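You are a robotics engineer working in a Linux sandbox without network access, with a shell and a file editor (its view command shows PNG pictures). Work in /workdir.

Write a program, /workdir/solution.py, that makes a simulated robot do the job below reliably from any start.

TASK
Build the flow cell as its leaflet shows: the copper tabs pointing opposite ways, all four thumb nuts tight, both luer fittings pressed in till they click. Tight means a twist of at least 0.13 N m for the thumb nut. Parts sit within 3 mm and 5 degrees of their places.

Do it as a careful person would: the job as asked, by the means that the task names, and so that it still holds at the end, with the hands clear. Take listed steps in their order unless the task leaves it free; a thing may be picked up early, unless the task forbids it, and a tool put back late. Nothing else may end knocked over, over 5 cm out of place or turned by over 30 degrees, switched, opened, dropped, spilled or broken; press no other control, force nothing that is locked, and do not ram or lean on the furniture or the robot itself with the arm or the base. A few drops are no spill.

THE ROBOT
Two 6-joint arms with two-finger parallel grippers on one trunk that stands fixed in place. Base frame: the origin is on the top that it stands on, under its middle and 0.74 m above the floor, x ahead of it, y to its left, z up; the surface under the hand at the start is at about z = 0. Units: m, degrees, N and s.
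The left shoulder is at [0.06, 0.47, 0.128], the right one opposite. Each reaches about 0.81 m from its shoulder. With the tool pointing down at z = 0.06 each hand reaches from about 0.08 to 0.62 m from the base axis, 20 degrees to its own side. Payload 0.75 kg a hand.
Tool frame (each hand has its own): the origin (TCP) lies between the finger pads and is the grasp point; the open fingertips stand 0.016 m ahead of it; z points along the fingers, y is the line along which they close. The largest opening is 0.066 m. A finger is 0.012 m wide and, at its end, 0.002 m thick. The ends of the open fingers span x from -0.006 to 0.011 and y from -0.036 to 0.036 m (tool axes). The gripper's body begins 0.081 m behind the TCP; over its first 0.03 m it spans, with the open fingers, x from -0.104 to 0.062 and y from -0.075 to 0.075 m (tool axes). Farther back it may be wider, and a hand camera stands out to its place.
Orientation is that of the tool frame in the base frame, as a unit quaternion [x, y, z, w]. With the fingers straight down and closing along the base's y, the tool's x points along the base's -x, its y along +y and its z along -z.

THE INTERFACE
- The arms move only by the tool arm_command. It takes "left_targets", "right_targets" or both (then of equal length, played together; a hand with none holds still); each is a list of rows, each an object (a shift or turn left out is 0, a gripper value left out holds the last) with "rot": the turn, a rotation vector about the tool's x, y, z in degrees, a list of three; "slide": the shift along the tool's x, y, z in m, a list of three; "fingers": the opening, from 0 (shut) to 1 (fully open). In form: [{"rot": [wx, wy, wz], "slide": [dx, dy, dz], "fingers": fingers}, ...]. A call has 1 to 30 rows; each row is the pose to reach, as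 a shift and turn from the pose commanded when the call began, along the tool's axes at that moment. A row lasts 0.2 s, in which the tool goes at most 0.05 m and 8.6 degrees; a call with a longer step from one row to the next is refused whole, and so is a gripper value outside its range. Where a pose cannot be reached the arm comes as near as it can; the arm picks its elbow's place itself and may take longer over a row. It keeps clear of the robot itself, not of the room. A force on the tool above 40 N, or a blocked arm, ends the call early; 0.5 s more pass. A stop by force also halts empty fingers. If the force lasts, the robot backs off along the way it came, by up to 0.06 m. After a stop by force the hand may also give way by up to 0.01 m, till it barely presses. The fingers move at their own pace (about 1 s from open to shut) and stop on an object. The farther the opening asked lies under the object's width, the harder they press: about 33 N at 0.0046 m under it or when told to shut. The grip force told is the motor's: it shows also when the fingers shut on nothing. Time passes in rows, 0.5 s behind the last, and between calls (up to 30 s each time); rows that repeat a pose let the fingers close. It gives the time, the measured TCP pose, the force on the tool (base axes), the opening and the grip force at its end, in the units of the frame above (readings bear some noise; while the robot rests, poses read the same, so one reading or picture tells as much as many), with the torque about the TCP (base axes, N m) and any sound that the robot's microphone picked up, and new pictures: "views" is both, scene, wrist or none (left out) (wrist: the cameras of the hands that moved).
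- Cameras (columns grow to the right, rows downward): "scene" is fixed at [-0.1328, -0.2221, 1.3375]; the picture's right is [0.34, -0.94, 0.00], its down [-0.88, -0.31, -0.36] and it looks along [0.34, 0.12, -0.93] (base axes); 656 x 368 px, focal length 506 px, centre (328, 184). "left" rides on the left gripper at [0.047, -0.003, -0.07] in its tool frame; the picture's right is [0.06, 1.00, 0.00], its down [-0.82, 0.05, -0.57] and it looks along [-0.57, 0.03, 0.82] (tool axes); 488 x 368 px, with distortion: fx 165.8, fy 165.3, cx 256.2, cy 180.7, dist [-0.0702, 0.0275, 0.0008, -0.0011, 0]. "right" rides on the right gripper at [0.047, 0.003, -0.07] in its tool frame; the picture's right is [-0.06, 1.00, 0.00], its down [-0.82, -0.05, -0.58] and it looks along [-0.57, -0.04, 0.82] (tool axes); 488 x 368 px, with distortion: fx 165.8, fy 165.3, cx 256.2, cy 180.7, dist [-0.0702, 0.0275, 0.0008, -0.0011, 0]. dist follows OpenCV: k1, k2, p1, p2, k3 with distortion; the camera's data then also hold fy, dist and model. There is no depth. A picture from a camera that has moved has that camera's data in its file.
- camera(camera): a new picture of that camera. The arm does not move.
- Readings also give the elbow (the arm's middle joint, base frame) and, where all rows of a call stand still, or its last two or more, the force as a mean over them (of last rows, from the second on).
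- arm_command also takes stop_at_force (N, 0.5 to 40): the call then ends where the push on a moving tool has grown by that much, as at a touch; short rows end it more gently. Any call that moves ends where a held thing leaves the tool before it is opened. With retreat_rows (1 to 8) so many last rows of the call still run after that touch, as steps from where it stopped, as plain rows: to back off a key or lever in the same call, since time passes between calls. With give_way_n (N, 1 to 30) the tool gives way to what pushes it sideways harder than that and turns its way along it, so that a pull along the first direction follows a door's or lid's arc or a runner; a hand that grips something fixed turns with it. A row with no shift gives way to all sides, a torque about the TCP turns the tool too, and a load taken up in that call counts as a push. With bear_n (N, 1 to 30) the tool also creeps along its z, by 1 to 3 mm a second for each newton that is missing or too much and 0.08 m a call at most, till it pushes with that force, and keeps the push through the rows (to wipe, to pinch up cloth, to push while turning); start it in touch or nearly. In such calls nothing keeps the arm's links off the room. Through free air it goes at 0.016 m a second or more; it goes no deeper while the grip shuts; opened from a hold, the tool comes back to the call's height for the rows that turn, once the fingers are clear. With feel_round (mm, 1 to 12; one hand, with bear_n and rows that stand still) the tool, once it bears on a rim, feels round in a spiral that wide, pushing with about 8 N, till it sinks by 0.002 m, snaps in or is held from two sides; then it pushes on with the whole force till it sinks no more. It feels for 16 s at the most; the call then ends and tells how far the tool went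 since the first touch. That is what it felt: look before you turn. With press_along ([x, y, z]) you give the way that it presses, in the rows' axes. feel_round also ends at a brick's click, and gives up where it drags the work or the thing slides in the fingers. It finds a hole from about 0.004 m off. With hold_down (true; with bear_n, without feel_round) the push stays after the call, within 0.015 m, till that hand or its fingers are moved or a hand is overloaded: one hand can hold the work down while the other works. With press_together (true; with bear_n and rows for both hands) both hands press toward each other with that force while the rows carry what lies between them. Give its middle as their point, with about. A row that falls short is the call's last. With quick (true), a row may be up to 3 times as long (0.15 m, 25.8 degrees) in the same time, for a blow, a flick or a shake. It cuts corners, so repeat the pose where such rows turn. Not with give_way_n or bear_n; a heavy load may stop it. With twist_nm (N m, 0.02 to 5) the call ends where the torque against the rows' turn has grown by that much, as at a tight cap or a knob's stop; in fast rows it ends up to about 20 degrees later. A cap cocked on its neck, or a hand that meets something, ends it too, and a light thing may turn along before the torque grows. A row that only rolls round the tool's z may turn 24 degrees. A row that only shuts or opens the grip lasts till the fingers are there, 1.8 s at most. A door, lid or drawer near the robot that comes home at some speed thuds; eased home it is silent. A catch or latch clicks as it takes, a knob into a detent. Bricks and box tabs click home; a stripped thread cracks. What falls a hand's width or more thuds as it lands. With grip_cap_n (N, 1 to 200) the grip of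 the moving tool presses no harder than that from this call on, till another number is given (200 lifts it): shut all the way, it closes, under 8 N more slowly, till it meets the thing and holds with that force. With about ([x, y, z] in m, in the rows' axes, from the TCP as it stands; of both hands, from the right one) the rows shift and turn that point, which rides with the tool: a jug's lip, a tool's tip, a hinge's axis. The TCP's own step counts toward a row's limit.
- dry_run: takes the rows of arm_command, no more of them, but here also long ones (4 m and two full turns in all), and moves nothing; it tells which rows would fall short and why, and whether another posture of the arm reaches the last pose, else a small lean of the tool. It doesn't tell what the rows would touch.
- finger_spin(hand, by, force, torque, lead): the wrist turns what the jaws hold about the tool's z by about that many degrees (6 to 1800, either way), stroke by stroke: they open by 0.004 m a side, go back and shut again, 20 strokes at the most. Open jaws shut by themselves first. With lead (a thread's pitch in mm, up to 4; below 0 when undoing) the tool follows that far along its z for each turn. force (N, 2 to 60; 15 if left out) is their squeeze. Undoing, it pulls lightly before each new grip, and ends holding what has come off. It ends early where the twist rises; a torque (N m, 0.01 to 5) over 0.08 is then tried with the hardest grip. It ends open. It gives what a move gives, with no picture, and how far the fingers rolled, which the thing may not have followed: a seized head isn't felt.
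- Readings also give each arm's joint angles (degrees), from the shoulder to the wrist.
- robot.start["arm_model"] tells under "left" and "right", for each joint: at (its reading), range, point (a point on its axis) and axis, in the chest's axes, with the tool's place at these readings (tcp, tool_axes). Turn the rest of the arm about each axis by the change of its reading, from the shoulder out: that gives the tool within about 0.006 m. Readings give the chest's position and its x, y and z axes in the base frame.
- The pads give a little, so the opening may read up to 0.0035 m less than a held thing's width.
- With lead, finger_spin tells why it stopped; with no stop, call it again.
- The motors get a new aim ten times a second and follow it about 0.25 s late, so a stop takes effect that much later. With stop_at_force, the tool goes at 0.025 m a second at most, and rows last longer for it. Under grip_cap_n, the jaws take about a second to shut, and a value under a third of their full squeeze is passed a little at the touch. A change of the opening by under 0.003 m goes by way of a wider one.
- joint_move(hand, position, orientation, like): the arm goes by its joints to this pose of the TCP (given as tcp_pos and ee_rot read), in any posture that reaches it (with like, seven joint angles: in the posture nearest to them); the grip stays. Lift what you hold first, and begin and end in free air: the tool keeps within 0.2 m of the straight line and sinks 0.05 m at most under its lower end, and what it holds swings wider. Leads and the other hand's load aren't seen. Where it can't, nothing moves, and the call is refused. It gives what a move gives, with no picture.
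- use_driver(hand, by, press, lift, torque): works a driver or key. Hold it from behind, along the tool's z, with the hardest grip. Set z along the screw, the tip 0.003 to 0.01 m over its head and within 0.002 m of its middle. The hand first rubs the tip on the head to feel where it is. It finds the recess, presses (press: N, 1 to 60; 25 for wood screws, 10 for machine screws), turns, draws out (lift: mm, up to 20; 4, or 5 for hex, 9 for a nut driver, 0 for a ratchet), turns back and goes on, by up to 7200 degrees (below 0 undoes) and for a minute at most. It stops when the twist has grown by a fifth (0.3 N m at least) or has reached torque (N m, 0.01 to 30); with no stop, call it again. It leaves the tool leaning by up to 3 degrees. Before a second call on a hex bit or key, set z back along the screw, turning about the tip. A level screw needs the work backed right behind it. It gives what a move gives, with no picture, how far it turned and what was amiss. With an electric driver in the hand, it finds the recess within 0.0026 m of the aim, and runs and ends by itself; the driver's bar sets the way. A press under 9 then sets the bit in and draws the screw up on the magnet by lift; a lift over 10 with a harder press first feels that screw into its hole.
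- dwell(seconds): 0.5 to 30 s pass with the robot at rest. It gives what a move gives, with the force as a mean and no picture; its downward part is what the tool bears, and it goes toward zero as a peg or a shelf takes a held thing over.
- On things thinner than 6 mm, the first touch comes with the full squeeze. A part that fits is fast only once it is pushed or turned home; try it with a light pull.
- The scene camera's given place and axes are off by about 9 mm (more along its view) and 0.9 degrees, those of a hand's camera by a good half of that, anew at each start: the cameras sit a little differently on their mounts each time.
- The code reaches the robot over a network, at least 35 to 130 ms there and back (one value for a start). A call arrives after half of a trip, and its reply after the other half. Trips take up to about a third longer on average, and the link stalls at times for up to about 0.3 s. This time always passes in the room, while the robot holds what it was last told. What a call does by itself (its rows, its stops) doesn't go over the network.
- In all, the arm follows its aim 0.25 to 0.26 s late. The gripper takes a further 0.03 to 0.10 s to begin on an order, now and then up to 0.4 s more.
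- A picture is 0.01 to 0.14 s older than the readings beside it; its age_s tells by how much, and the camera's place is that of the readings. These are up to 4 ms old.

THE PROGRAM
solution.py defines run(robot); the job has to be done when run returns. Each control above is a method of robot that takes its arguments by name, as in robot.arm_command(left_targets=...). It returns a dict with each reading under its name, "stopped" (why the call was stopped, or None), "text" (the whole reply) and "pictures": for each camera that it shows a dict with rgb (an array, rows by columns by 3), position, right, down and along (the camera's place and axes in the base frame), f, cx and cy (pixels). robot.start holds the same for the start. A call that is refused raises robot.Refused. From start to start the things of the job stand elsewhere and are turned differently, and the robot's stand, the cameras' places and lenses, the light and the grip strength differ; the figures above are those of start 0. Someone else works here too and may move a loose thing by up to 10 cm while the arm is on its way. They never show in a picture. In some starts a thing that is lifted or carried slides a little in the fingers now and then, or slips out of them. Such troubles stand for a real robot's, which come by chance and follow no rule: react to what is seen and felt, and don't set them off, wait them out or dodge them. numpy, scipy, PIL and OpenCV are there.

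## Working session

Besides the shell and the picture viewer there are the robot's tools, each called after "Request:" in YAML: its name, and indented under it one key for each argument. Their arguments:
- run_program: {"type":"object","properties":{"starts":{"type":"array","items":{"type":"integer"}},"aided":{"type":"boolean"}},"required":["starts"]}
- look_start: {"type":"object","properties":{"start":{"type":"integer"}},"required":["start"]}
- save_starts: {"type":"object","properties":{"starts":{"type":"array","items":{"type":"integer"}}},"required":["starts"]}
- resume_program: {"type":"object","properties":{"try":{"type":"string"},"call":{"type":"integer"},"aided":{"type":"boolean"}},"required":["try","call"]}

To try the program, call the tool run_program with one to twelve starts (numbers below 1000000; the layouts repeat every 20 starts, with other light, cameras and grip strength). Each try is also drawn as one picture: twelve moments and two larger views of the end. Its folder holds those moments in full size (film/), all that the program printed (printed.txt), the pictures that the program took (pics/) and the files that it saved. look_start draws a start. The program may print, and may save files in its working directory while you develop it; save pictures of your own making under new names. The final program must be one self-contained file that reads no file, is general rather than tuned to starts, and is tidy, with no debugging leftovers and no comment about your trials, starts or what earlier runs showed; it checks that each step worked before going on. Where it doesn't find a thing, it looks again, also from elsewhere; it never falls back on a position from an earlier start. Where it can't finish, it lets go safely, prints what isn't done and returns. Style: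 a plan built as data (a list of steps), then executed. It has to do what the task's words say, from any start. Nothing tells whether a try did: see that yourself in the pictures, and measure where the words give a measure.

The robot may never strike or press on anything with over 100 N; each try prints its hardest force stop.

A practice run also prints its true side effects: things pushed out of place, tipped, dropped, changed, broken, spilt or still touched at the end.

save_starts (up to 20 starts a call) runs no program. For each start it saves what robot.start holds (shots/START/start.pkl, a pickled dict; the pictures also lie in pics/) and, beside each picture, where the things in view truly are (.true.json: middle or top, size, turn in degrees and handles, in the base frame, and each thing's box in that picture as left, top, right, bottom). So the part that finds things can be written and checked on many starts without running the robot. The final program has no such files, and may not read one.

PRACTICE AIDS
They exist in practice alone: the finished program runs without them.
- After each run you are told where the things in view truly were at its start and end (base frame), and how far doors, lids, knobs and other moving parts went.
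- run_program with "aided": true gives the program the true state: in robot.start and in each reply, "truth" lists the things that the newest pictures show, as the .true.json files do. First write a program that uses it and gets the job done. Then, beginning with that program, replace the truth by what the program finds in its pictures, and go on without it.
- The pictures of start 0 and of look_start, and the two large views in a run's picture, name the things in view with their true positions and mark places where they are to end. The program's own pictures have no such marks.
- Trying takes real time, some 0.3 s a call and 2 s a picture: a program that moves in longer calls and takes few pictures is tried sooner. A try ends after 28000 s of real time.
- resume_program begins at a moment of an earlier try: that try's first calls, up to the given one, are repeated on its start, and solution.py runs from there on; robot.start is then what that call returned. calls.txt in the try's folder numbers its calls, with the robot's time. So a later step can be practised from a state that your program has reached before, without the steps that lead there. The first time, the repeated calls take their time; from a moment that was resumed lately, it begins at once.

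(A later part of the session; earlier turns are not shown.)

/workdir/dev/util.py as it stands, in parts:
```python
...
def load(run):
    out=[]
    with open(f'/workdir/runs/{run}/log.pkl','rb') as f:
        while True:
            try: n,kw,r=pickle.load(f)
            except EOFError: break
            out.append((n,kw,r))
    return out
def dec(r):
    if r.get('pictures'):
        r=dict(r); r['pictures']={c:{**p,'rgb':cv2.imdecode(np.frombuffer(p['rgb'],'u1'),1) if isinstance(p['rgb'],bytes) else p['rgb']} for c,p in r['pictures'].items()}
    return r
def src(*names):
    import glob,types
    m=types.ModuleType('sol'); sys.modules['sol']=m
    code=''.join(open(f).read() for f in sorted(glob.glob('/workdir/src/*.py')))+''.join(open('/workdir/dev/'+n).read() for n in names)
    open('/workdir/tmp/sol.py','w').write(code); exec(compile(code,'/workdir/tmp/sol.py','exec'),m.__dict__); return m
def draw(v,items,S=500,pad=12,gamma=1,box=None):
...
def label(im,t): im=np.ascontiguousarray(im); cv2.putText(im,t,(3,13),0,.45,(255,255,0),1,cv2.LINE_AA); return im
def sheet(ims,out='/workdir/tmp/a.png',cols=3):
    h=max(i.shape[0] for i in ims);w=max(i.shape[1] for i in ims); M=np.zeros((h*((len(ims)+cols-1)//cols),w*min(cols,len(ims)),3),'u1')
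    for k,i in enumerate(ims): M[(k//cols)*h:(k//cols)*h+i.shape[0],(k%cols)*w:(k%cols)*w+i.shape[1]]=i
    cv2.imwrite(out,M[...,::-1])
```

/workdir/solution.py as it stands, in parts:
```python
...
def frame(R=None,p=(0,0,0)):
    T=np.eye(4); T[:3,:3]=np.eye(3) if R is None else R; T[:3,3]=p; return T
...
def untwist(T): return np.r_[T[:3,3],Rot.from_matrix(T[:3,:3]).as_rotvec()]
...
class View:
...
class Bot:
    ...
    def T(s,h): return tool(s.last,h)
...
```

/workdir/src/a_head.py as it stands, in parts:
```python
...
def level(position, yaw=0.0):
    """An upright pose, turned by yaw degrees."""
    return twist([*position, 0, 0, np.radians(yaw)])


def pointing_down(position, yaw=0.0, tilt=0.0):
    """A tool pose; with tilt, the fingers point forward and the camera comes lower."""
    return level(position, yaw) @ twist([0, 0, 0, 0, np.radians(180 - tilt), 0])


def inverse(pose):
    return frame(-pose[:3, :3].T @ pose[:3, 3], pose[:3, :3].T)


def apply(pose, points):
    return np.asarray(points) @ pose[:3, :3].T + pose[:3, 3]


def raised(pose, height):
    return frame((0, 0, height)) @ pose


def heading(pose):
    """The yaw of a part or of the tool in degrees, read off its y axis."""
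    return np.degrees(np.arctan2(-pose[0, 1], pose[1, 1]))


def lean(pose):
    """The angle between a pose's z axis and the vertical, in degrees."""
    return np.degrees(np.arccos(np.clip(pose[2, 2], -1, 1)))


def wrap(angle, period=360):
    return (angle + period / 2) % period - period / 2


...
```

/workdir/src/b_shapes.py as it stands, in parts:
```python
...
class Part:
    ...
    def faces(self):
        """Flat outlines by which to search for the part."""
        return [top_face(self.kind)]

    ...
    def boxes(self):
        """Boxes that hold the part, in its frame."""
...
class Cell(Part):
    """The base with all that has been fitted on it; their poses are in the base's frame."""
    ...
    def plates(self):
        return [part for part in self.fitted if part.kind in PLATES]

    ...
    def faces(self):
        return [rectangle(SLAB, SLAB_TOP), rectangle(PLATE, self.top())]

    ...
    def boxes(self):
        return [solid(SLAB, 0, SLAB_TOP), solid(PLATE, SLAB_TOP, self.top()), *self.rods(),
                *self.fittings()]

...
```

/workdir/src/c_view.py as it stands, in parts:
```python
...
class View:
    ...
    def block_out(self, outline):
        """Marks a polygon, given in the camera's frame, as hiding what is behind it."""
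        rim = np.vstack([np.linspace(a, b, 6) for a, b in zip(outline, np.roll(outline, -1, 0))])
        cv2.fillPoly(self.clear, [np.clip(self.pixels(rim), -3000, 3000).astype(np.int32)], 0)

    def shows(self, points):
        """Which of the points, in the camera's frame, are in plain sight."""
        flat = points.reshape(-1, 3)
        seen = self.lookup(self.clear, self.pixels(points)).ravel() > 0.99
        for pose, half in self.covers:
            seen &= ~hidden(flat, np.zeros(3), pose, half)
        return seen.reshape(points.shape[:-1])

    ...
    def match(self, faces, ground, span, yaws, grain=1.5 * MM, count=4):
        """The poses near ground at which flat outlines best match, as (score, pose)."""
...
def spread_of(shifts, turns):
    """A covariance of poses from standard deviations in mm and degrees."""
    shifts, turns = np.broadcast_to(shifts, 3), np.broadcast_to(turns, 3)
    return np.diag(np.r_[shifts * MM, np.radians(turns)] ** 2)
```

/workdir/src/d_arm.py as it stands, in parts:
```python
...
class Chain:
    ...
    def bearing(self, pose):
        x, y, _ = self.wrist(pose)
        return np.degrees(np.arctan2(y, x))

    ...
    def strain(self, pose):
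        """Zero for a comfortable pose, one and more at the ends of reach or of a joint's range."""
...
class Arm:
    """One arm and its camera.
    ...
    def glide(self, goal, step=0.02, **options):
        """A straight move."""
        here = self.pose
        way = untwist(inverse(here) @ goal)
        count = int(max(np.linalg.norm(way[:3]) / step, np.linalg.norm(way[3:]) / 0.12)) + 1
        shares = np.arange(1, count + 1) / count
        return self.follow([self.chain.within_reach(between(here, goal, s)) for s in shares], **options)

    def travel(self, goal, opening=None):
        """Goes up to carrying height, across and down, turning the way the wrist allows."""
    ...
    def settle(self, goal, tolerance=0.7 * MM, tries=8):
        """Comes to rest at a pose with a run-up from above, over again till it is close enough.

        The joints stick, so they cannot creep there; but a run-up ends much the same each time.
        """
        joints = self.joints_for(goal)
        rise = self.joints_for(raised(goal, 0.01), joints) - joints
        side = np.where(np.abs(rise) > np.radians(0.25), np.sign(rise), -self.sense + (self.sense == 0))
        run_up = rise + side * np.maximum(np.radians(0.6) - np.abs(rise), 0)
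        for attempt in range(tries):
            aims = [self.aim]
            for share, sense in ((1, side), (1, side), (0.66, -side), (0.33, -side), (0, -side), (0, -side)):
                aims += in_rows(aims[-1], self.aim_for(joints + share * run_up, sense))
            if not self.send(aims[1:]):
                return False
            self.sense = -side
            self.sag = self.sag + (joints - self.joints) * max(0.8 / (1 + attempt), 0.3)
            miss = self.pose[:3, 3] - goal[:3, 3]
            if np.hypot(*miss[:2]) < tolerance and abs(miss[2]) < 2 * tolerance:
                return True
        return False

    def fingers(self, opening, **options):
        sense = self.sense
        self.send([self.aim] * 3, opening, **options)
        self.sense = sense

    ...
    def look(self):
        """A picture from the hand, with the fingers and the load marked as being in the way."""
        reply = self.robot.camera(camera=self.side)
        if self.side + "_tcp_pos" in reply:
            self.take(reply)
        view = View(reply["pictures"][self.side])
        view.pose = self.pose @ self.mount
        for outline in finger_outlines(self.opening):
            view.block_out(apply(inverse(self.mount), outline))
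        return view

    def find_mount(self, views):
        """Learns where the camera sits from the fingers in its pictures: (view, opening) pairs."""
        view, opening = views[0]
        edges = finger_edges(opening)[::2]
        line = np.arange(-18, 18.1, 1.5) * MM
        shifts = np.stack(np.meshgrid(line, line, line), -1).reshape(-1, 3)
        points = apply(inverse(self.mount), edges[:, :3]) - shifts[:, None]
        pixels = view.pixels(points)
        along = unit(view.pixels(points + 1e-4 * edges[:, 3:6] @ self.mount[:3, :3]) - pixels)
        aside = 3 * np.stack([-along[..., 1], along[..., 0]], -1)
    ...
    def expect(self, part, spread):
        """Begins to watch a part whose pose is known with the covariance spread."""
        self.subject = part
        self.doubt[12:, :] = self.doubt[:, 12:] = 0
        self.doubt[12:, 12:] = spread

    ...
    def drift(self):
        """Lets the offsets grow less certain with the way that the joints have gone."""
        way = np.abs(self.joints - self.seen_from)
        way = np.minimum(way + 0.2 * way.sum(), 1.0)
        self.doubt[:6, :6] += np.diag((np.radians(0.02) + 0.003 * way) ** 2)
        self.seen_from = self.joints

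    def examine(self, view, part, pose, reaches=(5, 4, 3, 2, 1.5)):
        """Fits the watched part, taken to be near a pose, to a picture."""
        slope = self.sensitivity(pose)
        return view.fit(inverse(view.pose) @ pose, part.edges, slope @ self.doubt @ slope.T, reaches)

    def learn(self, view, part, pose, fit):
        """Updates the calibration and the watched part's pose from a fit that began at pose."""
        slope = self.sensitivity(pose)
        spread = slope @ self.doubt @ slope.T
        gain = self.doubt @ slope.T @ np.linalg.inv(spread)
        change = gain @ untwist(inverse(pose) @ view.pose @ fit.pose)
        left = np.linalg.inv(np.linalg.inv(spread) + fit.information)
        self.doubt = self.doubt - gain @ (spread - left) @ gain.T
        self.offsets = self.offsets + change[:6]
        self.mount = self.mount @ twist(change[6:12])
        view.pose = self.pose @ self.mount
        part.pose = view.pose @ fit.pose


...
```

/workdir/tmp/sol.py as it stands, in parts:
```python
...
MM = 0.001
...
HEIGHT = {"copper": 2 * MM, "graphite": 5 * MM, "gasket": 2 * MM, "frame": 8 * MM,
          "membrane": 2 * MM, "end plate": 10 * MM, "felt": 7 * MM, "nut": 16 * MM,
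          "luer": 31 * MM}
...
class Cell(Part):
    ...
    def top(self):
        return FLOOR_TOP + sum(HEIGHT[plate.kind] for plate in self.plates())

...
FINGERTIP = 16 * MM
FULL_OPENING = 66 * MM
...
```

View /workdir/start0/pics/000_scene.png

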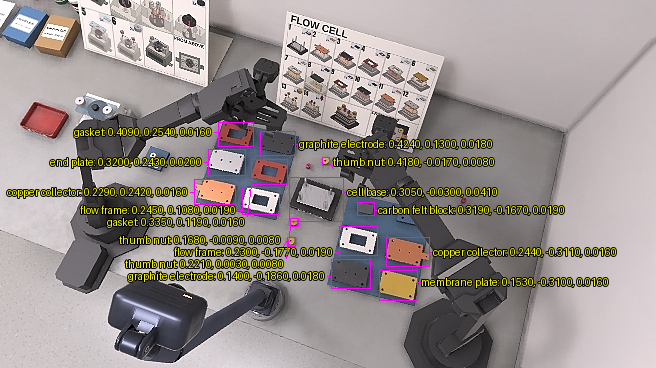

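```bash
cd /workdir && ls runs/004_start0 runs/004_start0/pics | head -60; python3 - <<'E'
import pickle
s=pickle.load(open('shots/0/start.pkl','rb'))
print(s.keys()); print(s['text']); print({k:(v if k!='rgb' else v.shape) for k,v in s['pictures']['left'].items()})
E
cat dev/t1.py | head -40
```

```text
runs/004_start0:
calls.txt
film
film.png
log.pkl
pics
printed.txt
solution.py

runs/004_start0/pics:
000_left.json
000_left.png
000_right.json
000_right.png
000_scene.json
000_scene.png
003_right.json
003_right.png
005_right.json
005_right.png
006_right.json
006_right.png
007_right.json
007_right.png
008_right.json
008_right.png
010_right.json
010_right.png
011_right.json
011_right.png
012_right.json
012_right.png
014_right.json
014_right.png
015_right.json
015_right.png
019_right.json
019_right.png
020_right.json
020_right.png
023_right.json
023_right.png
023_scene.json
023_scene.png
024_right.json
024_right.png
091_right.json
091_right.png
092_right.json
092_right.png
dict_keys(['stopped', 'text', 'clock', 'left_tcp_pos', 'left_ee_rot', 'left_wrist_force', 'left_torque', 'left_grip_width', 'left_grip_force', 'left_joint angles', 'left_elbow', 'right_tcp_pos', 'right_ee_rot', 'right_wrist_force', 'right_torque', 'right_grip_width', 'right_grip_force', 'right_joint angles', 'right_elbow', 'chest position', 'chest axes', 'pictures', 'arm_model'])
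clock: 0.0
left_tcp_pos: [0.3312, 0.1237, 0.275]
left_ee_rot: [0.003, 1.0, 0.009, -0.007]
left_wrist_force: [0.8, -1.0, 0.1]
left_torque: [0.04, -0.01, 0.0]
left_grip_width: 0.0658
left_grip_force: 0.0
left_joint angles: [51.9, 19.6, 0.0, 54.2, 0.1, 107.6, 51.6]
left_elbow: [0.1565, 0.3475, 0.3935]
right_tcp_pos: [0.3126, -0.1635, 0.2294]
right_ee_rot: [-0.003, 1.0, -0.008, -0.007]
right_wrist_force: [0.3, -0.6, 0.1]
right_torque: [0.01, -0.02, -0.01]
right_grip_width: 0.0658
right_grip_force: 0.1
right_joint angles: [50.5, 8.2, 0.0, 79.4, 0.0, 93.7, 50.1]
right_elbow: [0.1263, -0.3919, 0.4183]
chest position: [0.0001, -0.0, 0.1281]
chest axes: [[1.0, 0.0, 0.0], [0.0, 1.0, 0.0], [0.0, 0.0, 1.0]]
{'position': array([0.285 , 0.1198, 0.3452]), 'right': array([-0.0543,  0.9983,  0.0184]), 'down': array([0.8247, 0.0344, 0.5645]), 'along': array([ 0.563 ,  0.0458, -0.8252]), 'f': 165.8, 'cx': 256.2, 'cy': 180.7, 'fy': 165.3, 'dist': array([-0.0702,  0.0275,  0.0008, -0.0011,  0.    ]), 'model': 'radial', 'age_s': 0.078, 'rgb': (368, 488, 3)}
from util import *
import time
m=src()
class R: pass
for s in range(20):
    r=R(); r.start=pickle.load(open(f'../shots/{s}/start.pkl','rb')); o=[]
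    for h in('left','right'):
        a=m.Arm(r,h); M0=a.mount; t=time.time(); ok=a.find_mount([(m.View(r.start['pictures'][h]),a.opening)]); x=m.untwist(m.inverse(M0)@a.mount); o+=[ok,np.r_[x[:3]*1000,np.degrees(x[3:])].round(1)]
    if s in(1,2,5,6,8) or not(o[0] and o[2]): print(s,*o,round(time.time()-t,2))
T=m.pointing_down((.3,-.1,.1),50,20); print(T.round(2),np.degrees(a.chain.guess(T)),np.degrees(a.chain.solve(T)))
```

```bash
cd /workdir && python3 - <<'E'
import re
p='src/d_arm.py'; s=open(p).read()
s=s.replace('''            view.block_out(apply(inverse(self.mount), outline))
        return view
''','''            view.block_out(apply(inverse(self.mount), outline))
        return view

    def study_load(self, view, spread):
        """Measures how the load sits in the fingers, and marks it as being in the way."""
        fit = view.fit(inverse(self.mount) @ self.hold, self.load.edges, spread)
        log("   load", fit.support.__round__(2), round(fit.shown), show(inverse(self.hold) @ self.mount @ fit.pose))  #dev
        if fit.support > 0.5:
            self.hold = self.mount @ fit.pose
        view.covers = [(inverse(self.mount) @ self.hold @ pose, half) for pose, half in self.load.boxes()]
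        return fit.support > 0.5
''')
s=s.replace('''        self.offsets = self.offsets + change[:6]
''','''        self.offsets = self.offsets + change[:6]
        log("   learn", part.kind, round(fit.support, 2), round(fit.shown), "innov", show(inverse(pose) @ view.pose @ fit.pose), "offs", np.degrees(self.offsets), "sd", np.sqrt(np.diag(left)) * np.r_[1e3, 1e3, 1e3, 57, 57, 57])  #dev
''')
s=s.replace('''            miss = self.pose[:3, 3] - goal[:3, 3]
''','''            miss = self.pose[:3, 3] - goal[:3, 3]
            log("   settle", attempt, miss * 1000, round(wrap(heading(self.pose) - heading(goal)), 1))  #dev
''')
open(p,'w').write(s)
E
cat > dev/rec.py <<'E'

# ---- dev only
import pickle, sys, time
np.set_printoptions(precision=1, suppress=True, linewidth=200)
LOG = open("trace.txt", "w")
FITS = open("fits.pkl", "wb")
def log(*a): print(*a, file=LOG, flush=True)
def show(T):
    x = untwist(T); return np.r_[x[:3] * 1000, np.degrees(x[3:])].round(1)
def xyz(T): return np.r_[T[:3, 3] * 1000, heading(T), lean(T)].round(1)
COUNT = [0]
_fit, _init = View.fit, View.__init__
def _init2(s, picture):
    _init(s, picture); s.tag = picture.get("tag")
def _fit2(s, pose, shape, spread, *a, **k):
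    f = _fit(s, pose, shape, spread, *a, **k)
    E = shape(inverse(f.pose)[:3, 3]); E = E[s.shows(apply(f.pose, E[None, :, :3]))[0] & (E[:, 6] > 0)]
    pickle.dump((s.tag, getattr(getattr(shape, "__self__", None), "kind", "other"), pose, f.pose, E.astype("f4"), f.support, f.shown), FITS); FITS.flush()
    return f
View.fit, View.__init__ = _fit2, _init2
class Recorder:
    def __init__(s, robot):
        s.robot, s.start, s.Refused, s.calls = robot, robot.start, robot.Refused, []
        s.file = open("log.pkl", "wb"); s.n = 0; s.truth = robot.start.get("truth")
        s.dump("start", {}, robot.start)
    def dump(s, name, kw, r):
        for c, p in (r.get("pictures") or {}).items(): p["tag"] = (s.n, c)
        r = dict(r)
        if r.get("pictures"):
            r["pictures"] = {c: {**p, "rgb": cv2.imencode(".png", np.asarray(p["rgb"]))[1].tobytes()} for c, p in r["pictures"].items()}
        pickle.dump((name, kw, r), s.file); s.file.flush()
    def __getattr__(s, name):
        def f(**kw):
            r = getattr(s.robot, name)(**kw); s.n += 1; s.dump(name, kw, r); s.last = r
            if r.get("truth"): s.truth = r["truth"]
            extra = [l for l in r["text"].split("\n") if l and not l.startswith(("left_", "right_", "chest", "clock", "pictures", "left joints", "right joints", "truth"))]
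            if name == "camera": log("   #", s.n, "camera", kw["camera"])
            elif r.get("stopped") or extra: log("   #", s.n, name, r.get("stopped"), "|".join(extra)[:600])
            return r
        return f
KIND = {"copper collector": "copper", "graphite electrode": "graphite", "flow frame": "frame", "membrane plate": "membrane", "carbon felt block": "felt", "thumb nut": "nut", "cell base": "cell"}
def things(tr): return tr["things"] if isinstance(tr, dict) else tr
def truth_parts(tr):
    out = []
    for t in things(tr):
        k = KIND.get(t["name"], t["name"]); T = level((*t["centre"][:2], t["foot_top_z"][0]), t["yaw"])
        if k == "copper": T = T @ frame((-0.01, 0, 0))
        out.append(Cell(k, T) if k == "cell" else Part(k, T))
    return out
def near_truth(robot, T, r=0.06):
    for t in things(robot.truth or []):
        if np.hypot(*(np.array(t["centre"][:2]) - T[:2, 3])) < r: log("      truth", t["name"], t["centre"], t["yaw"], t["tilt"], t["foot_top_z"])
E
cat > dev/build.py <<'E'
import sys,glob
code=''.join(open(f).read() for f in sorted(glob.glob('/workdir/src/*.py')))
if sys.argv[1:]==['final']:
    code=''.join(l for l in code.splitlines(True) if not l.rstrip().endswith('#dev'))
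else:
    code+=''.join(open('/workdir/dev/'+n).read() for n in ['rec.py']+sys.argv[1:])
open('/workdir/solution.py','w').write(code); compile(code,'solution.py','exec'); print(len(code.splitlines()),'lines')
E
cat > dev/fits.py <<'E'
# usage: fits.py run first last [kind] [cols] [size]  -> tmp/a.png : overlays of the fits made on these calls' pictures
from util import *
m=src()
run=sys.argv[1]; want=set()
for a in sys.argv[2].split(','):
    a=a.split('-'); want|=set(range(int(a[0]),int(a[-1])+1))
kind=sys.argv[3] if len(sys.argv)>3 and sys.argv[3]!='-' else None
cols=int(sys.argv[4]) if len(sys.argv)>4 else 3; S=int(sys.argv[5]) if len(sys.argv)>5 else 560
L=load(run); F={}
with open(f'/workdir/runs/{run}/fits.pkl','rb') as f:
    while True:
        try: e=pickle.load(f)
        except EOFError: break
        if e[0] and e[0][0] in want and (kind is None or e[1]==kind): 
            d=F.setdefault(e[0],{})
            if e[1] not in d or e[5]>d[e[1]][5]: d[e[1]]=e
ims=[]
for n in sorted(want):
    if n>=len(L) or not L[n][2].get('pictures'): continue
    for c,p in dec(L[n][2])['pictures'].items():
        v=m.View(p); es=[e for e in F.get((n,c),{}).values() if len(e[4])]
        if kind and not es: continue
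        box=None if kind else (0,0,v.rgb.shape[1],v.rgb.shape[0])
        ims.append(label(draw(v,[(e[3],e[4]) for e in es],S=S,box=box,gamma=.8),f'{n} '+' '.join(f'{e[1]} {e[5]:.2f}/{e[6]:.0f}' for e in es)))
sheet(ims,cols=cols)
E
cat > dev/e1.py <<'E'

PAD = 3.5 * MM
def grip_for(kind, turn, tilt):
    tips = HEIGHT[kind] - 6.5 * MM
    return pointing_down((0, 0, tips + 4 * MM), turn, tilt) @ frame((-PAD, 0, 4 * MM - FINGERTIP))

def park(arm):
    s = 1 if arm.side == "left" else -1
    arm.travel(pointing_down((0.3, 0.42 * s, 0.25), -20 * s))

def watch(arm, part, spread=None, span=0, yaws=(0,)):
    view = arm.look(); arm.drift()
    if arm.load: arm.study_load(view, spread_of(1.5, 2))
    if spread is not None: arm.expect(part, spread)
    poses = [p for _, p in view.match(part.faces(), part.pose, span, yaws, count=3)] if span else [part.pose]
    fit, pose = max(((arm.examine(view, part, p), p) for p in poses), key=lambda e: e[0].support)
    if fit.support > 0.5: arm.learn(view, part, pose, fit)
    else: log("   NOT SEEN", part.kind, fit.support, fit.shown)
    log("   ", part.kind, xyz(part.pose))
    return fit.support > 0.5

def stack(robot, arms, cell, part):
    best = None
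    for arm in arms:
        for turn in (0, 180):
            for flip in (0, 180):
                if part.kind == "copper" and cell.plates() and abs(wrap(heading(cell.plates()[0].pose) - flip)) < 90: continue
                for tilt in (0, 10, 20, 30, 35):
                    grip = grip_for(part.kind, turn, tilt); seat = level((0, 0, cell.top()), flip)
                    poses = [part.pose @ grip, raised(part.pose, 0.08) @ grip, cell.pose @ seat @ grip, cell.pose @ level((0, 0, 0.1), flip) @ grip]
                    cost = max(arm.chain.strain(p) for p in poses) + tilt / 80 + sum(abs(wrap(heading(p) - arm.chain.bearing(p))) for p in poses) / 2000
                    if best is None or cost < best[0]: best = cost, arm, turn, flip, tilt, grip, seat
    cost, arm, turn, flip, tilt, grip, seat = best
    log("STACK", part.kind, arm.side, round(cost, 2), turn, flip, tilt, "call", robot.n)
    for other in arms:
        if other is not arm and abs(other.pose[1, 3]) < 0.4: park(other)
    arm.travel(raised(part.pose, 0.09) @ grip, FULL_OPENING)
    watch(arm, part, spread_of((10, 10, 0.7), (0.4, 0.4, 5)), 0.04, range(-15, 16, 3))
    arm.glide(raised(part.pose, 0.04) @ grip)
    watch(arm, part)
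    arm.settle(raised(part.pose, 0.014) @ grip, 1 * MM)
    watch(arm, part)
    arm.glide(part.pose @ grip, 0.005)
    log("   at grip", show(inverse(part.pose @ grip) @ arm.pose))
    arm.fingers(0)
    log("   width", arm.opening, arm.reply[arm.side + "_grip_force"])
    arm.load, arm.hold = part, inverse(arm.pose) @ part.pose
    arm.glide(raised(arm.pose, 0.04), 0.01)
    view = arm.look(); arm.study_load(view, spread_of(2, 3)); log("   hold", show(grip @ arm.hold))
    over = lambda z: cell.pose @ level((0, 0, z), flip) @ inverse(arm.hold)
    arm.travel(over(0.12) @ frame((0, 0.075, 0)))
    watch(arm, cell, spread_of((10, 10, 0.7), (0.4, 0.4, 5)), 0.04, range(-15, 16, 3))
    arm.glide(over(0.105))
    watch(arm, cell)
    for _ in range(3):
        arm.settle(over(0.086), 0.6 * MM)
        watch(arm, cell)
        miss = show(inverse(cell.pose @ level((0, 0, 0.086), flip)) @ arm.pose @ arm.hold); log("   miss", miss); near_truth(robot, cell.pose)
        if np.hypot(*miss[:2]) < 0.8 and abs(miss[5]) < 0.8: break
    arm.glide(over(0.066), 0.004)
    log("   force", arm.reply[arm.side + "_wrist_force"], "at", show(inverse(cell.pose @ level((0, 0, 0), flip)) @ arm.pose @ arm.hold))
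    watch(arm, cell); near_truth(robot, cell.pose)
    tips = apply(inverse(arm.hold), (PAD, 0, FINGERTIP))[2] - 5 * MM * np.sin(np.radians(tilt))
    arm.glide(over(cell.top() + max(-tips, 0) + 1 * MM), 0.008)
    log("   force", arm.reply[arm.side + "_wrist_force"], "at", show(inverse(cell.pose @ seat) @ arm.pose @ arm.hold))
    arm.fingers(FULL_OPENING); arm.load = None
    cell.fitted.append(Part(part.kind, seat))
    arm.glide(raised(arm.pose, 0.125 - arm.pose[2, 3]), 0.012)
    watch(arm, cell, spread_of((3, 3, 0.7), (0.4, 0.4, 3))); near_truth(robot, cell.pose)

def run(robot):
    robot = Recorder(robot)
    parts = truth_parts(robot.truth)
    arms = [Arm(robot, s) for s in ("left", "right")]
    for arm in arms:
        views = [(View(robot.start["pictures"][arm.side]), arm.opening)]
        park(arm); arm.fingers(0.03)
        views.append((View(robot.camera(camera=arm.side)["pictures"][arm.side]), arm.opening))
        log("mount", arm.find_mount(views), show(arm.mount))
    robot.camera(camera="scene")
    parts = truth_parts(robot.truth); cell = [p for p in parts if p.kind == "cell"][0]
    for kind in ("copper", "graphite", "gasket", "frame"):
        part = [p for p in parts if p.kind == kind][0]; parts.remove(part)
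        stack(robot, arms, cell, part)
E
python3 dev/build.py e1.py
```

```text
917 lines
```

Request:
run_program:
  starts: [0]
  aided: true

```text
start 0: the program ran to its end; ended at 142 s after 107 calls; force stops 0; side effects: none; picture: runs/008_start0/film.png
truly, at the start (base frame, m): cell base middle [0.305, -0.03, 0.041], turned -90.0 degrees; copper collector middle [0.229, 0.242, 0.016], turned 97.0 degrees; graphite electrode middle [0.14, -0.186, 0.018], turned -84.0 degrees; gasket middle [0.335, 0.119, 0.016], turned -83.0 degrees; flow frame middle [0.245, 0.108, 0.019], turned -83.0 degrees; membrane plate middle [0.153, -0.31, 0.016], turned -84.0 degrees; flow frame middle [0.23, -0.177, 0.019], turned -84.0 degrees; gasket middle [0.409, 0.254, 0.016], turned -83.0 degrees; graphite electrode middle [0.424, 0.13, 0.018], turned -83.0 degrees; copper collector middle [0.244, -0.311, 0.016], turned -84.0 degrees; end plate middle [0.32, 0.243, 0.02], turned -83.0 degrees; carbon felt block middle [0.319, -0.167, 0.019], turned -84.0 degrees; thumb nut middle [0.418, -0.017, 0.008], turned -139.0 degrees; thumb nut middle [0.168, -0.009, 0.008], turned -121.0 degrees; thumb nut middle [0.409, -0.242, 0.008], turned 90.0 degrees; thumb nut middle [0.221, 0.003, 0.008], turned 112.0 degrees
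truly, at the end (base frame, m): cell base middle [0.305, -0.03, 0.041], turned -90.0 degrees; copper collector middle [0.306, -0.021, 0.025], turned 90.0 degrees; graphite electrode middle [0.305, -0.03, 0.029], turned -90.0 degrees; gasket middle [0.306, -0.029, 0.032], turned -90.0 degrees; flow frame middle [0.306, -0.029, 0.037], turned -90.0 degrees; membrane plate middle [0.153, -0.31, 0.016], turned -84.0 degrees; flow frame middle [0.23, -0.177, 0.019], turned -84.0 degrees; gasket middle [0.409, 0.254, 0.016], turned -83.0 degrees; copper collector middle [0.244, -0.311, 0.016], turned -84.0 degrees; end plate middle [0.32, 0.243, 0.02], turned -83.0 degrees; carbon felt block middle [0.319, -0.167, 0.019], turned -84.0 degrees; thumb nut middle [0.418, -0.017, 0.008], turned -139.0 degrees; thumb nut middle [0.168, -0.009, 0.008], turned -121.0 degrees; thumb nut middle [0.409, -0.242, 0.008], turned 90.0 degrees; thumb nut middle [0.221, 0.003, 0.008], turned 112.0 degrees; luer fitting middle [0.433, -0.412, 0.015], turned 91.0 degrees
```

```bash
cd /workdir && cat runs/008_start0/trace.txt
```

```text
   # 3 camera left
mount True [ 45.3   2.7 -68.2 -28.1 -26.2  83.5]
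   # 6 camera right
mount True [ 53.9  -1.4 -71.3 -26.6 -28.8  89.9]
   # 7 camera scene
STACK copper left 0.33 180 180 10 call 7
   # 9 camera left
   learn copper 0.99 175 innov [ 0.5  0.4  0.5  1.1  1.  -0.2] offs [ 0.2  0.  -0.1 -1.4  0.4 -0.2] sd [0.1 0.1 0.4 0.9 0.5 0.1]
    copper [227.5 235.3  15.1  98.8   0.1]
   # 11 camera left
   learn copper 0.98 173 innov [ 0.6 -1.8 -0.2  1.   0.3  0.2] offs [ 0.3 -0.  -0.1 -2.8  0.3 -0.5] sd [0.1 0.1 0.2 0.4 0.2 0.1]
    copper [232.6 238.3  15.1  97.8   0.1]
   settle 0 [-1.9 -1.3  0.2] -0.2
   settle 1 [-0.8  0.3 -0.1] 0.0
   # 14 camera left
   learn copper 0.96 171 innov [-0.2  0.2  0.1  0.   0.1 -0. ] offs [ 0.2  0.1 -0.2 -2.8  0.2 -0. ] sd [0.1 0.1 0.1 0.3 0.2 0.1]
    copper [233.3 237.5  15.2  98.3   0.1]
   at grip [ 0.1 -0.1 -0.  -0.1  0.1 -0.1]
   width 0.0571 32.6
   # 18 camera left
   load 0.93 147 [ 0.   0.4 -0.1  0.1  0.1 -0.3]
   hold [ 0.1  0.   0.1  0.1  0.1 -0.2]
   # 20 camera left
   load 0.94 147 [-0.   0.  -0.1  0.3 -0.1 -0. ]
   learn cell 0.98 124 innov [ 0.3  1.5  2.5  0.2 -0.1 -1.5] offs [ 0.3  0.4 -0.3 -2.8  0.2  0.1] sd [0.1 0.4 0.6 0.4 0.2 0.2]
    cell [309.1 -25.9   0.1 -88.3   0.1]
   # 22 camera left
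   load 0.92 147 [ 0.   0.   0.  -0.1  0.1 -0. ]
   learn cell 0.98 37 innov [-2.5  1.   0.6  0.  -0.  -0. ] offs [ 0.2  0.4 -0.3 -2.6  0.2 -1.8] sd [0.1 0.1 0.5 0.3 0.3 0.1]
    cell [309.3 -23.4   0.1 -90.3   0.1]
   settle 0 [2.8 2.  1.1] 0.2
   settle 1 [-0.  -0.7  1.4] 0.2
   settle 2 [-0.1  1.  -0.6] 0.1
   settle 3 [-0.2  0.5 -0. ] 0.1
   # 27 camera left
   load 0.97 147 [-0.   0.1  0.   0.  -0.   0. ]
   learn cell 0.99 36 innov [ 0.3 -0.1 -0.2 -0.1  0.  -0. ] offs [ 0.   0.4 -0.3 -2.6  0.1 -1.7] sd [0.1 0.1 0.4 0.3 0.2 0.1]
    cell [311.5 -23.2   0.1 -89.9   0.1]
   miss [0.7 0.2 0.2 0.  0.1 0.1]
      truth cell base [0.305, -0.03, 0.041] -90.0 0 [0.0, 0.082]
      truth copper collector [0.304, -0.019, 0.09] 90.0 0 [0.089, 0.091]
   force [-0.4, -1.5, 2.7] at [-0.  -0.2 67.2 -0.2 -0.3 -0.5]
   # 29 camera left
   load 0.88 147 [ 0.1  0.1 -0.  -0.   0.1  0. ]
   learn cell 0.91 37 innov [ 0.2  0.2  0.  -0.1  0.   0. ] offs [ 0.1  0.4 -0.3 -2.7 -0.  -1.7] sd [0.1 0.1 0.3 0.2 0.2 0.1]
    cell [311.6 -23.9   0.1 -89.9   0.1]
      truth cell base [0.305, -0.03, 0.041] -90.0 0 [0.0, 0.082]
      truth copper collector [0.305, -0.019, 0.071] 90.0 0 [0.07, 0.072]
   force [1.2, -2.2, 4.7] at [-0.4 -0.5  7.7 -0.3  0.3 -0.3]
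   # 33 camera left
   learn cell 0.91 196 innov [-0.  -0.1  0.  -0.2  0.3 -0.1] offs [ 0.1  0.4 -0.3 -2.7 -0.1 -1.6] sd [0.1 0.1 0.3 0.2 0.2 0.1]
    cell [311.8 -24.4   0.2 -90.    0.1]
      truth cell base [0.305, -0.03, 0.041] -90.0 0 [0.0, 0.082]
      truth copper collector [0.306, -0.021, 0.025] 90.0 0 [0.024, 0.026]
STACK graphite right 0.05 180 0 0 call 33
   # 36 camera right
   learn graphite 0.98 162 innov [-0.2  0.2 -0.5  0.  -0.3  0.6] offs [-0.  -0.1 -0.   0.1 -0.1  0.2] sd [0.1 0.1 0.5 0.9 0.7 0.2]
    graphite [ 141.9 -188.9   15.   -83.7    0. ]
   # 38 camera right
   learn graphite 0.91 162 innov [-1.1  0.5  0.2 -0.3 -0.7 -0. ] offs [-0.1 -0.2  0.2 -0.  -1.1 -1. ] sd [0.1 0.1 0.2 0.4 0.3 0.1]
    graphite [ 143.8 -184.9   14.9  -82.5    0.1]
   settle 0 [ 0.9 -1.1 -0.2] 0.4
   settle 1 [0.2 0.2 0.4] -0.1
   # 41 camera right
   learn graphite 0.93 162 innov [-0.1 -0.4  0.2  0.  -0.1  0. ] offs [-0.2  0.  -0.1  0.2 -1.1 -0.6] sd [0.1 0.1 0.2 0.3 0.2 0.1]
    graphite [ 143.9 -183.7   15.   -83.2    0.1]
   at grip [ 0.4 -1.  -0.8  0.3  0.1  0.1]
   width 0.0572 33.2
   # 45 camera right
   load 0.95 133 [ 0.1  0.7 -0.1 -0.4  0.2 -0. ]
   hold [-0.3 -0.  -0.7 -0.4  0.2 -0.1]
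   # 47 camera right
   load 0.91 133 [-0.1 -0.  -0.1  0.1  0.1 -0.1]
   learn cell 0.81 106 innov [-2.1 -1.   1.   0.1  0.3 -1.7] offs [-0.3  0.1 -0.   0.2 -1.  -0.9] sd [0.1 0.4 0.8 0.4 0.3 0.2]
    cell [309.4 -27.6   0.2 -88.5   0.2]
   # 49 camera right
   load 0.88 133 [ 0.   0.   0.1  0.3 -0.  -0. ]
   learn cell 0.98 49 innov [ 2.3 -0.6  1.2 -0.3  0.1  0.1] offs [-0.2  0.3 -0.1  0.1 -1.1  1.1] sd [0.1 0.2 0.6 0.4 0.3 0.1]
    cell [309.1 -29.1   0.3 -90.3   0.3]
   settle 0 [-1.2  1.8  0.8] 0.1
   settle 1 [ 0.5 -0.3 -0.5] 0.1
   # 52 camera right
   load 0.92 133 [-0.   0.1 -0.  -0.1 -0.1  0. ]
   learn cell 0.99 44 innov [-0.2  0.1  0.3 -0.   0.  -0. ] offs [-0.1  0.3 -0.1  0.1 -1.2  1.1] sd [0.1 0.2 0.5 0.3 0.3 0.1]
    cell [308.3 -28.4   0.3 -90.3   0.3]
   miss [ 0.4  0.4 -0.8 -0.1 -0.   0.2]
      truth cell base [0.305, -0.03, 0.041] -90.0 0 [0.0, 0.082]
      truth copper collector [0.306, -0.021, 0.025] 90.0 0 [0.024, 0.026]
      truth graphite electrode [0.306, -0.031, 0.091] -89.0 0 [0.088, 0.093]
   force [0.3, 1.8, 2.0] at [ 0.2  0.6 66.9  0.1  0.2 -0.5]
   # 54 camera right
   load 0.89 134 [-0.1  0.1 -0.1 -0.2 -0.  -0.1]
   learn cell 0.99 43 innov [ 0.  -0.   0.1  0.  -0.  -0.1] offs [-0.1  0.3 -0.1  0.1 -1.1  1.1] sd [0.1 0.2 0.4 0.3 0.3 0.1]
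    cell [308.3 -28.5   0.3 -90.3   0.3]
      truth cell base [0.305, -0.03, 0.041] -90.0 0 [0.0, 0.082]
      truth copper collector [0.306, -0.021, 0.025] 90.0 0 [0.024, 0.026]
      truth graphite electrode [0.306, -0.031, 0.073] -90.0 0 [0.07, 0.075]
   force [0.9, 0.6, 2.1] at [0.1 0.  2.3 0.1 0.1 0.3]
   # 58 camera right
   learn cell 0.89 192 innov [ 0.   0.5  0.8  0.  -0.2 -0.2] offs [-0.1  0.4 -0.1  0.1 -1.2  1.1] sd [0.1 0.1 0.3 0.2 0.2 0.1]
    cell [308.5 -28.3   0.7 -90.5   0.2]
      truth cell base [0.305, -0.03, 0.041] -90.0 0 [0.0, 0.082]
      truth copper collector [0.306, -0.021, 0.025] 90.0 0 [0.024, 0.026]
      truth graphite electrode [0.305, -0.03, 0.029] -89.0 0 [0.026, 0.031]
STACK gasket left 0.32 0 0 20 call 58
   # 61 camera left
   learn gasket 1.0 178 innov [ 1.3 -0.2 -1.4 -0.1  0.3 -0.1] offs [ 0.1  0.3 -0.4 -2.7 -0.1 -1.6] sd [0.1 0.1 0.3 0.4 0.3 0.2]
    gasket [340.9 123.7  14.9 -83.1   0.1]
   # 63 camera left
   learn gasket 1.0 176 innov [-0.6  0.1 -0.3  0.   0.  -0. ] offs [ 0.2  0.3 -0.5 -2.8  0.  -1.5] sd [0.1 0.1 0.2 0.3 0.2 0.1]
    gasket [340.6 124.2  14.9 -83.1   0.2]
   settle 0 [-0.7 -0.1 -0.3] -0.3
   # 65 camera left
   learn gasket 1.0 176 innov [ 0.  -0.2  0.1  0.1 -0.1 -0. ] offs [ 0.1  0.4 -0.5 -2.8  0.1 -1.4] sd [0.1 0.1 0.1 0.2 0.1 0.1]
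    gasket [340.5 124.1  14.8 -83.    0.1]
   at grip [-0.7  0.3 -0.3 -0.2 -0.1 -0.1]
   width 0.0569 32.8
   # 69 camera left
   load 0.93 161 [-0.  -0.1  0.3 -1.  -0.  -0.2]
   hold [-0.8 -0.2  0.6 -1.2 -0.2 -0.2]
   # 71 camera left
   load 0.96 160 [ 0.   0.  -0.2  0.1 -0.1  0.1]
   learn cell 0.83 80 innov [-0.7  0.5  0.6  0.3 -0.2 -2.3] offs [ 0.1  0.4 -0.5 -2.8  0.1 -1.3] sd [0.2 0.4 0.7 0.4 0.2 0.1]
    cell [311.5 -24.2   0.7 -89.8   0.1]
   # 73 camera left
   load 0.94 161 [ 0.1  0.   0.  -0.2 -0.1 -0.1]
   learn cell 0.89 46 innov [ 0.4 -0.   0.4 -0.1 -0.   0. ] offs [ 0.1  0.4 -0.4 -2.8  0.1 -1.2] sd [0.2 0.1 0.3 0.1 0.2 0.1]
    cell [311.4 -24.2   0.7 -89.6   0.2]
   settle 0 [ 0.4 -0.6  1.9] 0.4
   settle 1 [0.4 0.9 1.1] 0.0
   settle 2 [ 1.4 -0.4 -0.8] 0.1
   settle 3 [0.4 0.3 0.5] -0.2
   # 78 camera left
   load 0.96 161 [ 0.  -0.  -0.   0.1  0.1  0. ]
   learn cell 0.82 41 innov [-0.1  0.2 -0.1  0.  -0.  -0. ] offs [ 0.1  0.4 -0.4 -2.8  0.1 -1.3] sd [0.2 0.1 0.2 0.1 0.2 0.1]
    cell [311.5 -24.1   0.7 -89.7   0.2]
   miss [-0.2  0.2  0.5  0.1  0.2 -0.1]
      truth cell base [0.305, -0.03, 0.041] -90.0 0 [0.0, 0.082]
      truth copper collector [0.306, -0.021, 0.025] 90.0 0 [0.024, 0.026]
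      truth graphite electrode [0.305, -0.03, 0.029] -89.0 0 [0.026, 0.031]
      truth gasket [0.305, -0.03, 0.09] -90.0 0 [0.089, 0.091]
   force [1.9, -1.1, 1.8] at [ 0.2 -0.7 66.9  0.1 -0.  -0.1]
   # 80 camera left
   load 0.88 161 [ 0.  -0.  -0.   0.2  0.  -0. ]
   learn cell 0.89 35 innov [-0.1  0.1 -0.1 -0.   0.   0. ] offs [ 0.1  0.4 -0.4 -2.8  0.1 -1.3] sd [0.1 0.1 0.2 0.1 0.2 0.1]
    cell [311.6 -24.    0.7 -89.7   0.2]
      truth cell base [0.305, -0.03, 0.041] -90.0 0 [0.0, 0.082]
      truth copper collector [0.306, -0.021, 0.025] 90.0 0 [0.024, 0.026]
      truth graphite electrode [0.305, -0.03, 0.029] -89.0 0 [0.026, 0.031]
      truth gasket [0.304, -0.03, 0.071] -90.0 0 [0.069, 0.072]
   force [0.1, -2.6, 2.6] at [ 0.5 -0.2  9.   0.2 -0.1  0. ]
   # 84 camera left
   learn cell 0.9 148 innov [ 0.2 -0.1  0.2 -0.1  0.1  0. ] offs [ 0.1  0.4 -0.4 -2.8  0.1 -1.3] sd [0.2 0.1 0.3 0.1 0.2 0.1]
    cell [311.6 -24.2   0.8 -89.6   0.2]
      truth cell base [0.305, -0.03, 0.041] -90.0 0 [0.0, 0.082]
      truth copper collector [0.306, -0.021, 0.025] 90.0 0 [0.024, 0.026]
      truth graphite electrode [0.305, -0.031, 0.029] -90.0 0 [0.026, 0.031]
      truth gasket [0.305, -0.03, 0.032] -90.0 0 [0.031, 0.033]
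STACK frame left 0.3 0 0 20 call 84
   # 86 camera left
   learn frame 1.0 174 innov [ 0.1  0.3 -0.8 -0.   0.3  0.1] offs [ 0.1  0.4 -0.5 -2.8  0.1 -1.2] sd [0.2 0.1 0.3 0.4 0.3 0.2]
    frame [251.1 112.4  15.  -82.9   0.2]
   # 88 camera left
   learn frame 0.97 176 innov [-0.3  0.  -0.2  0.  -0.   0. ] offs [ 0.1  0.4 -0.5 -2.8  0.2 -1.2] sd [0.1 0.1 0.2 0.3 0.2 0.1]
    frame [251.  112.7  14.9 -82.9   0.2]
   settle 0 [ 0.2 -0.6  0.6] -0.3
   # 90 camera left
   learn frame 0.99 196 innov [ 0.2  0.  -0.   0.  -0.  -0. ] offs [ 0.1  0.3 -0.4 -2.8  0.1 -1.2] sd [0.1 0.1 0.1 0.2 0.1 0.1]
    frame [251.  112.6  14.9 -82.9   0.1]
   at grip [ 0.9  1.2  0.1 -0.3  0.  -0.2]
   width 0.0571 32.7
   # 94 camera left
   load 0.94 180 [ 0.5 -0.6 -0.2 -0.1 -0.3 -0. ]
   hold [ 2.  -0.1  1.4  0.1 -0.5 -0.1]
   # 96 camera left
   load 0.83 180 [-0.  -0.1 -0.1 -0.3  0.1 -0.1]
   learn cell 0.94 80 innov [-1.2  0.2  0.7  0.3 -0.2 -0.1] offs [ 0.1  0.4 -0.4 -2.8  0.2 -1.2] sd [0.3 0.4 0.7 0.3 0.2 0.1]
    cell [311.2 -24.    0.8 -89.7   0.1]
   # 98 camera left
   load 0.87 181 [ 0.1  0.  -0.   0.1 -0.1  0. ]
   learn cell 0.92 52 innov [ 0.1  0.   0.3 -0.2 -0.   0. ] offs [ 0.2  0.4 -0.3 -2.8  0.2 -1.2] sd [0.2 0.1 0.3 0.1 0.2 0.1]
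    cell [311.2 -23.9   0.8 -89.7   0.2]
   settle 0 [ 0.6 -1.5  2.5] 0.1
   settle 1 [ 0.2 -0.1  1.2] -0.0
   # 101 camera left
   load 0.88 181 [ 0.  -0.   0.  -0.1 -0.  -0. ]
   learn cell 0.88 45 innov [-0.   0.2 -0.2  0.   0.   0. ] offs [ 0.2  0.4 -0.3 -2.9  0.1 -1.2] sd [0.2 0.1 0.2 0.1 0.2 0.1]
    cell [311.3 -23.9   0.8 -89.7   0.2]
   miss [ 0.2  0.   1.4 -0.  -0.1 -0. ]
      truth cell base [0.305, -0.03, 0.041] -90.0 0 [0.0, 0.082]
      truth copper collector [0.306, -0.021, 0.025] 90.0 0 [0.024, 0.026]
      truth graphite electrode [0.305, -0.031, 0.029] -90.0 0 [0.026, 0.031]
      truth gasket [0.305, -0.03, 0.032] -90.0 0 [0.031, 0.033]
      truth flow frame [0.305, -0.03, 0.094] -90.0 0 [0.09, 0.098]
   force [0.6, -1.8, 2.0] at [ 0.4 -0.7 66.3 -0.1 -0.3 -0.2]
   # 103 camera left
   load 0.85 181 [-0.   0.   0.   0.1  0.  -0. ]
   learn cell 0.93 28 innov [-0.3 -0.1 -0.1 -0.   0.   0. ] offs [ 0.2  0.4 -0.4 -2.9  0.2 -1.2] sd [0.2 0.1 0.2 0.1 0.2 0.1]
    cell [311.2 -23.6   0.8 -89.7   0.2]
      truth cell base [0.305, -0.03, 0.041] -90.0 0 [0.0, 0.082]
      truth copper collector [0.306, -0.021, 0.025] 90.0 0 [0.024, 0.026]
      truth graphite electrode [0.305, -0.031, 0.029] -90.0 0 [0.026, 0.031]
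      truth gasket [0.305, -0.03, 0.032] -90.0 0 [0.031, 0.033]
      truth flow frame [0.304, -0.03, 0.073] -90.0 0 [0.068, 0.077]
   force [1.3, -0.5, 4.4] at [ 1.2 -0.5  3.5 -0.  -0.4 -0.2]
   # 107 camera left
   learn cell 0.89 134 innov [ 0.5 -0.   0.1  0.   0.   0.1] offs [ 0.2  0.4 -0.4 -2.9  0.2 -1.2] sd [0.3 0.1 0.3 0.1 0.3 0.1]
    cell [311.2 -24.    0.9 -89.6   0.2]
      truth cell base [0.305, -0.03, 0.041] -90.0 0 [0.0, 0.082]
      truth copper collector [0.306, -0.021, 0.025] 90.0 0 [0.024, 0.026]
      truth graphite electrode [0.305, -0.03, 0.029] -90.0 0 [0.026, 0.031]
      truth gasket [0.306, -0.029, 0.032] -90.0 0 [0.031, 0.033]
      truth flow frame [0.306, -0.029, 0.037] -90.0 0 [0.033, 0.041]
```

View /workdir/runs/008_start0/film.png

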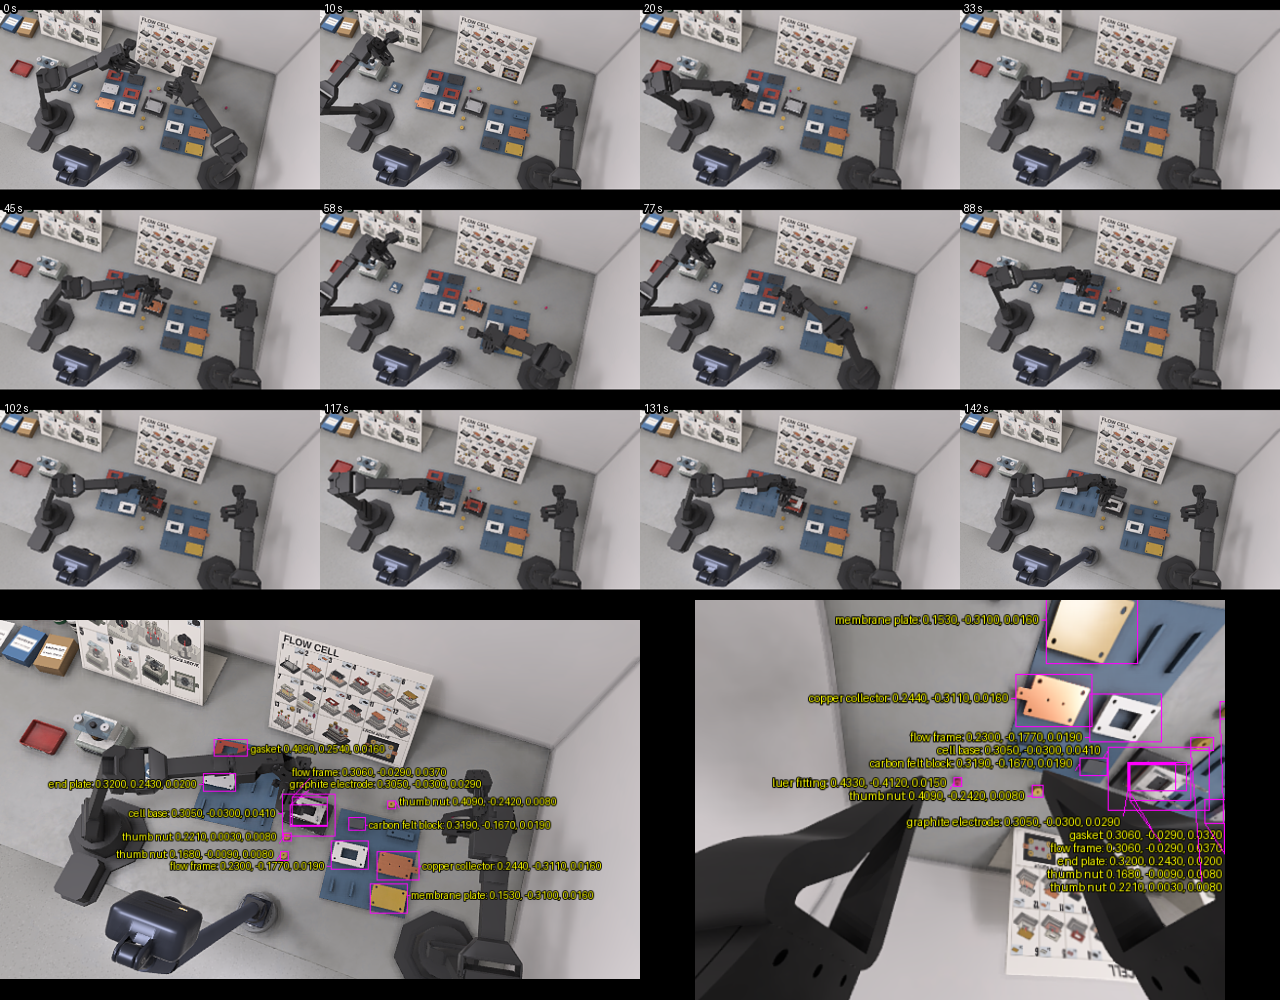

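```bash
cd /workdir/dev && python3 fits.py 008_start0 20,22,27,29,33,47,52,71,78 - 3 600 && cat > t2.py <<'E'
from util import *
m=src(); MM=1e-3
np.set_printoptions(precision=2,suppress=True)
L=load('008_start0'); F=[]
f=open('../runs/008_start0/fits.pkl','rb')
while True:
    try: F.append(pickle.load(f))
    except EOFError: break
for n in (20,33,47,58,84,107):
    e=max([e for e in F if e[0] and e[0][0]==n and e[1]=='cell'],key=lambda e:e[5])
    v=m.View(dec(L[n][2])['pictures'][e[0][1]]); E=e[4].astype(float); P=e[3]
    slab=E[(abs(E[:,2]-.01)<1e-5)].copy(); slab[:,0]*=62/61.7; slab[:,1]*=46/45.8
    fs=v.fit(P,lambda eye:slab,m.spread_of(3,.3))
    out=[n,'slab',m.untwist(m.inverse(P)@fs.pose)[:3]*1e3,round(fs.support,2)]
    top=E[(abs(E[:,5])<.5)&(E[:,2]>.015)]
    if len(top)>10:
        ft=v.fit(P,lambda eye:top,m.spread_of(3,.3)); out+=['top',top[0,2],m.untwist(m.inverse(P)@ft.pose)[:3]*1e3,round(ft.support,2)]
    print(*out)
E
python3 t2.py; python3 - <<'E'
import sys; sys.path.insert(0,'/workdir/dev')
from util import *
L=load('008_start0')
for n,kw,r in L:
    for t in (r.get('truth') or []):
        if 'luer' in t['name']: print(t); break
E
```

```text
20 slab [-0.35  0.06 -0.34] 1.0 top 0.019999999552965164 [0.08 0.06 0.32] 1.0
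33 slab [ 0.25 -0.06 -0.73] 1.0 top 0.02199999988079071 [0.43 0.66 2.  ] 0.99
47 slab [-0.26  0.22 -0.73] 0.98 top 0.02199999988079071 [0.89 0.7  2.12] 1.0
58 slab [-0.21 -0.01 -0.67] 1.0 top 0.027000000700354576 [0.77 0.24 0.37] 0.6
84 slab [ 0.66 -0.04 -0.76] 1.0 top 0.028999999165534973 [-0.44  0.38  2.22] 1.0
107 slab [ 0.57 -0.   -0.71] 1.0 top 0.03700000047683716 [-0.72  0.7   1.99] 1.0
{'name': 'luer fitting', 'centre': [0.433, -0.412, 0.015], 'size': [0.013, 0.013, 0.03], 'yaw': 91.0, 'tilt': 0, 'foot_top_z': [0.0, 0.03]}
```

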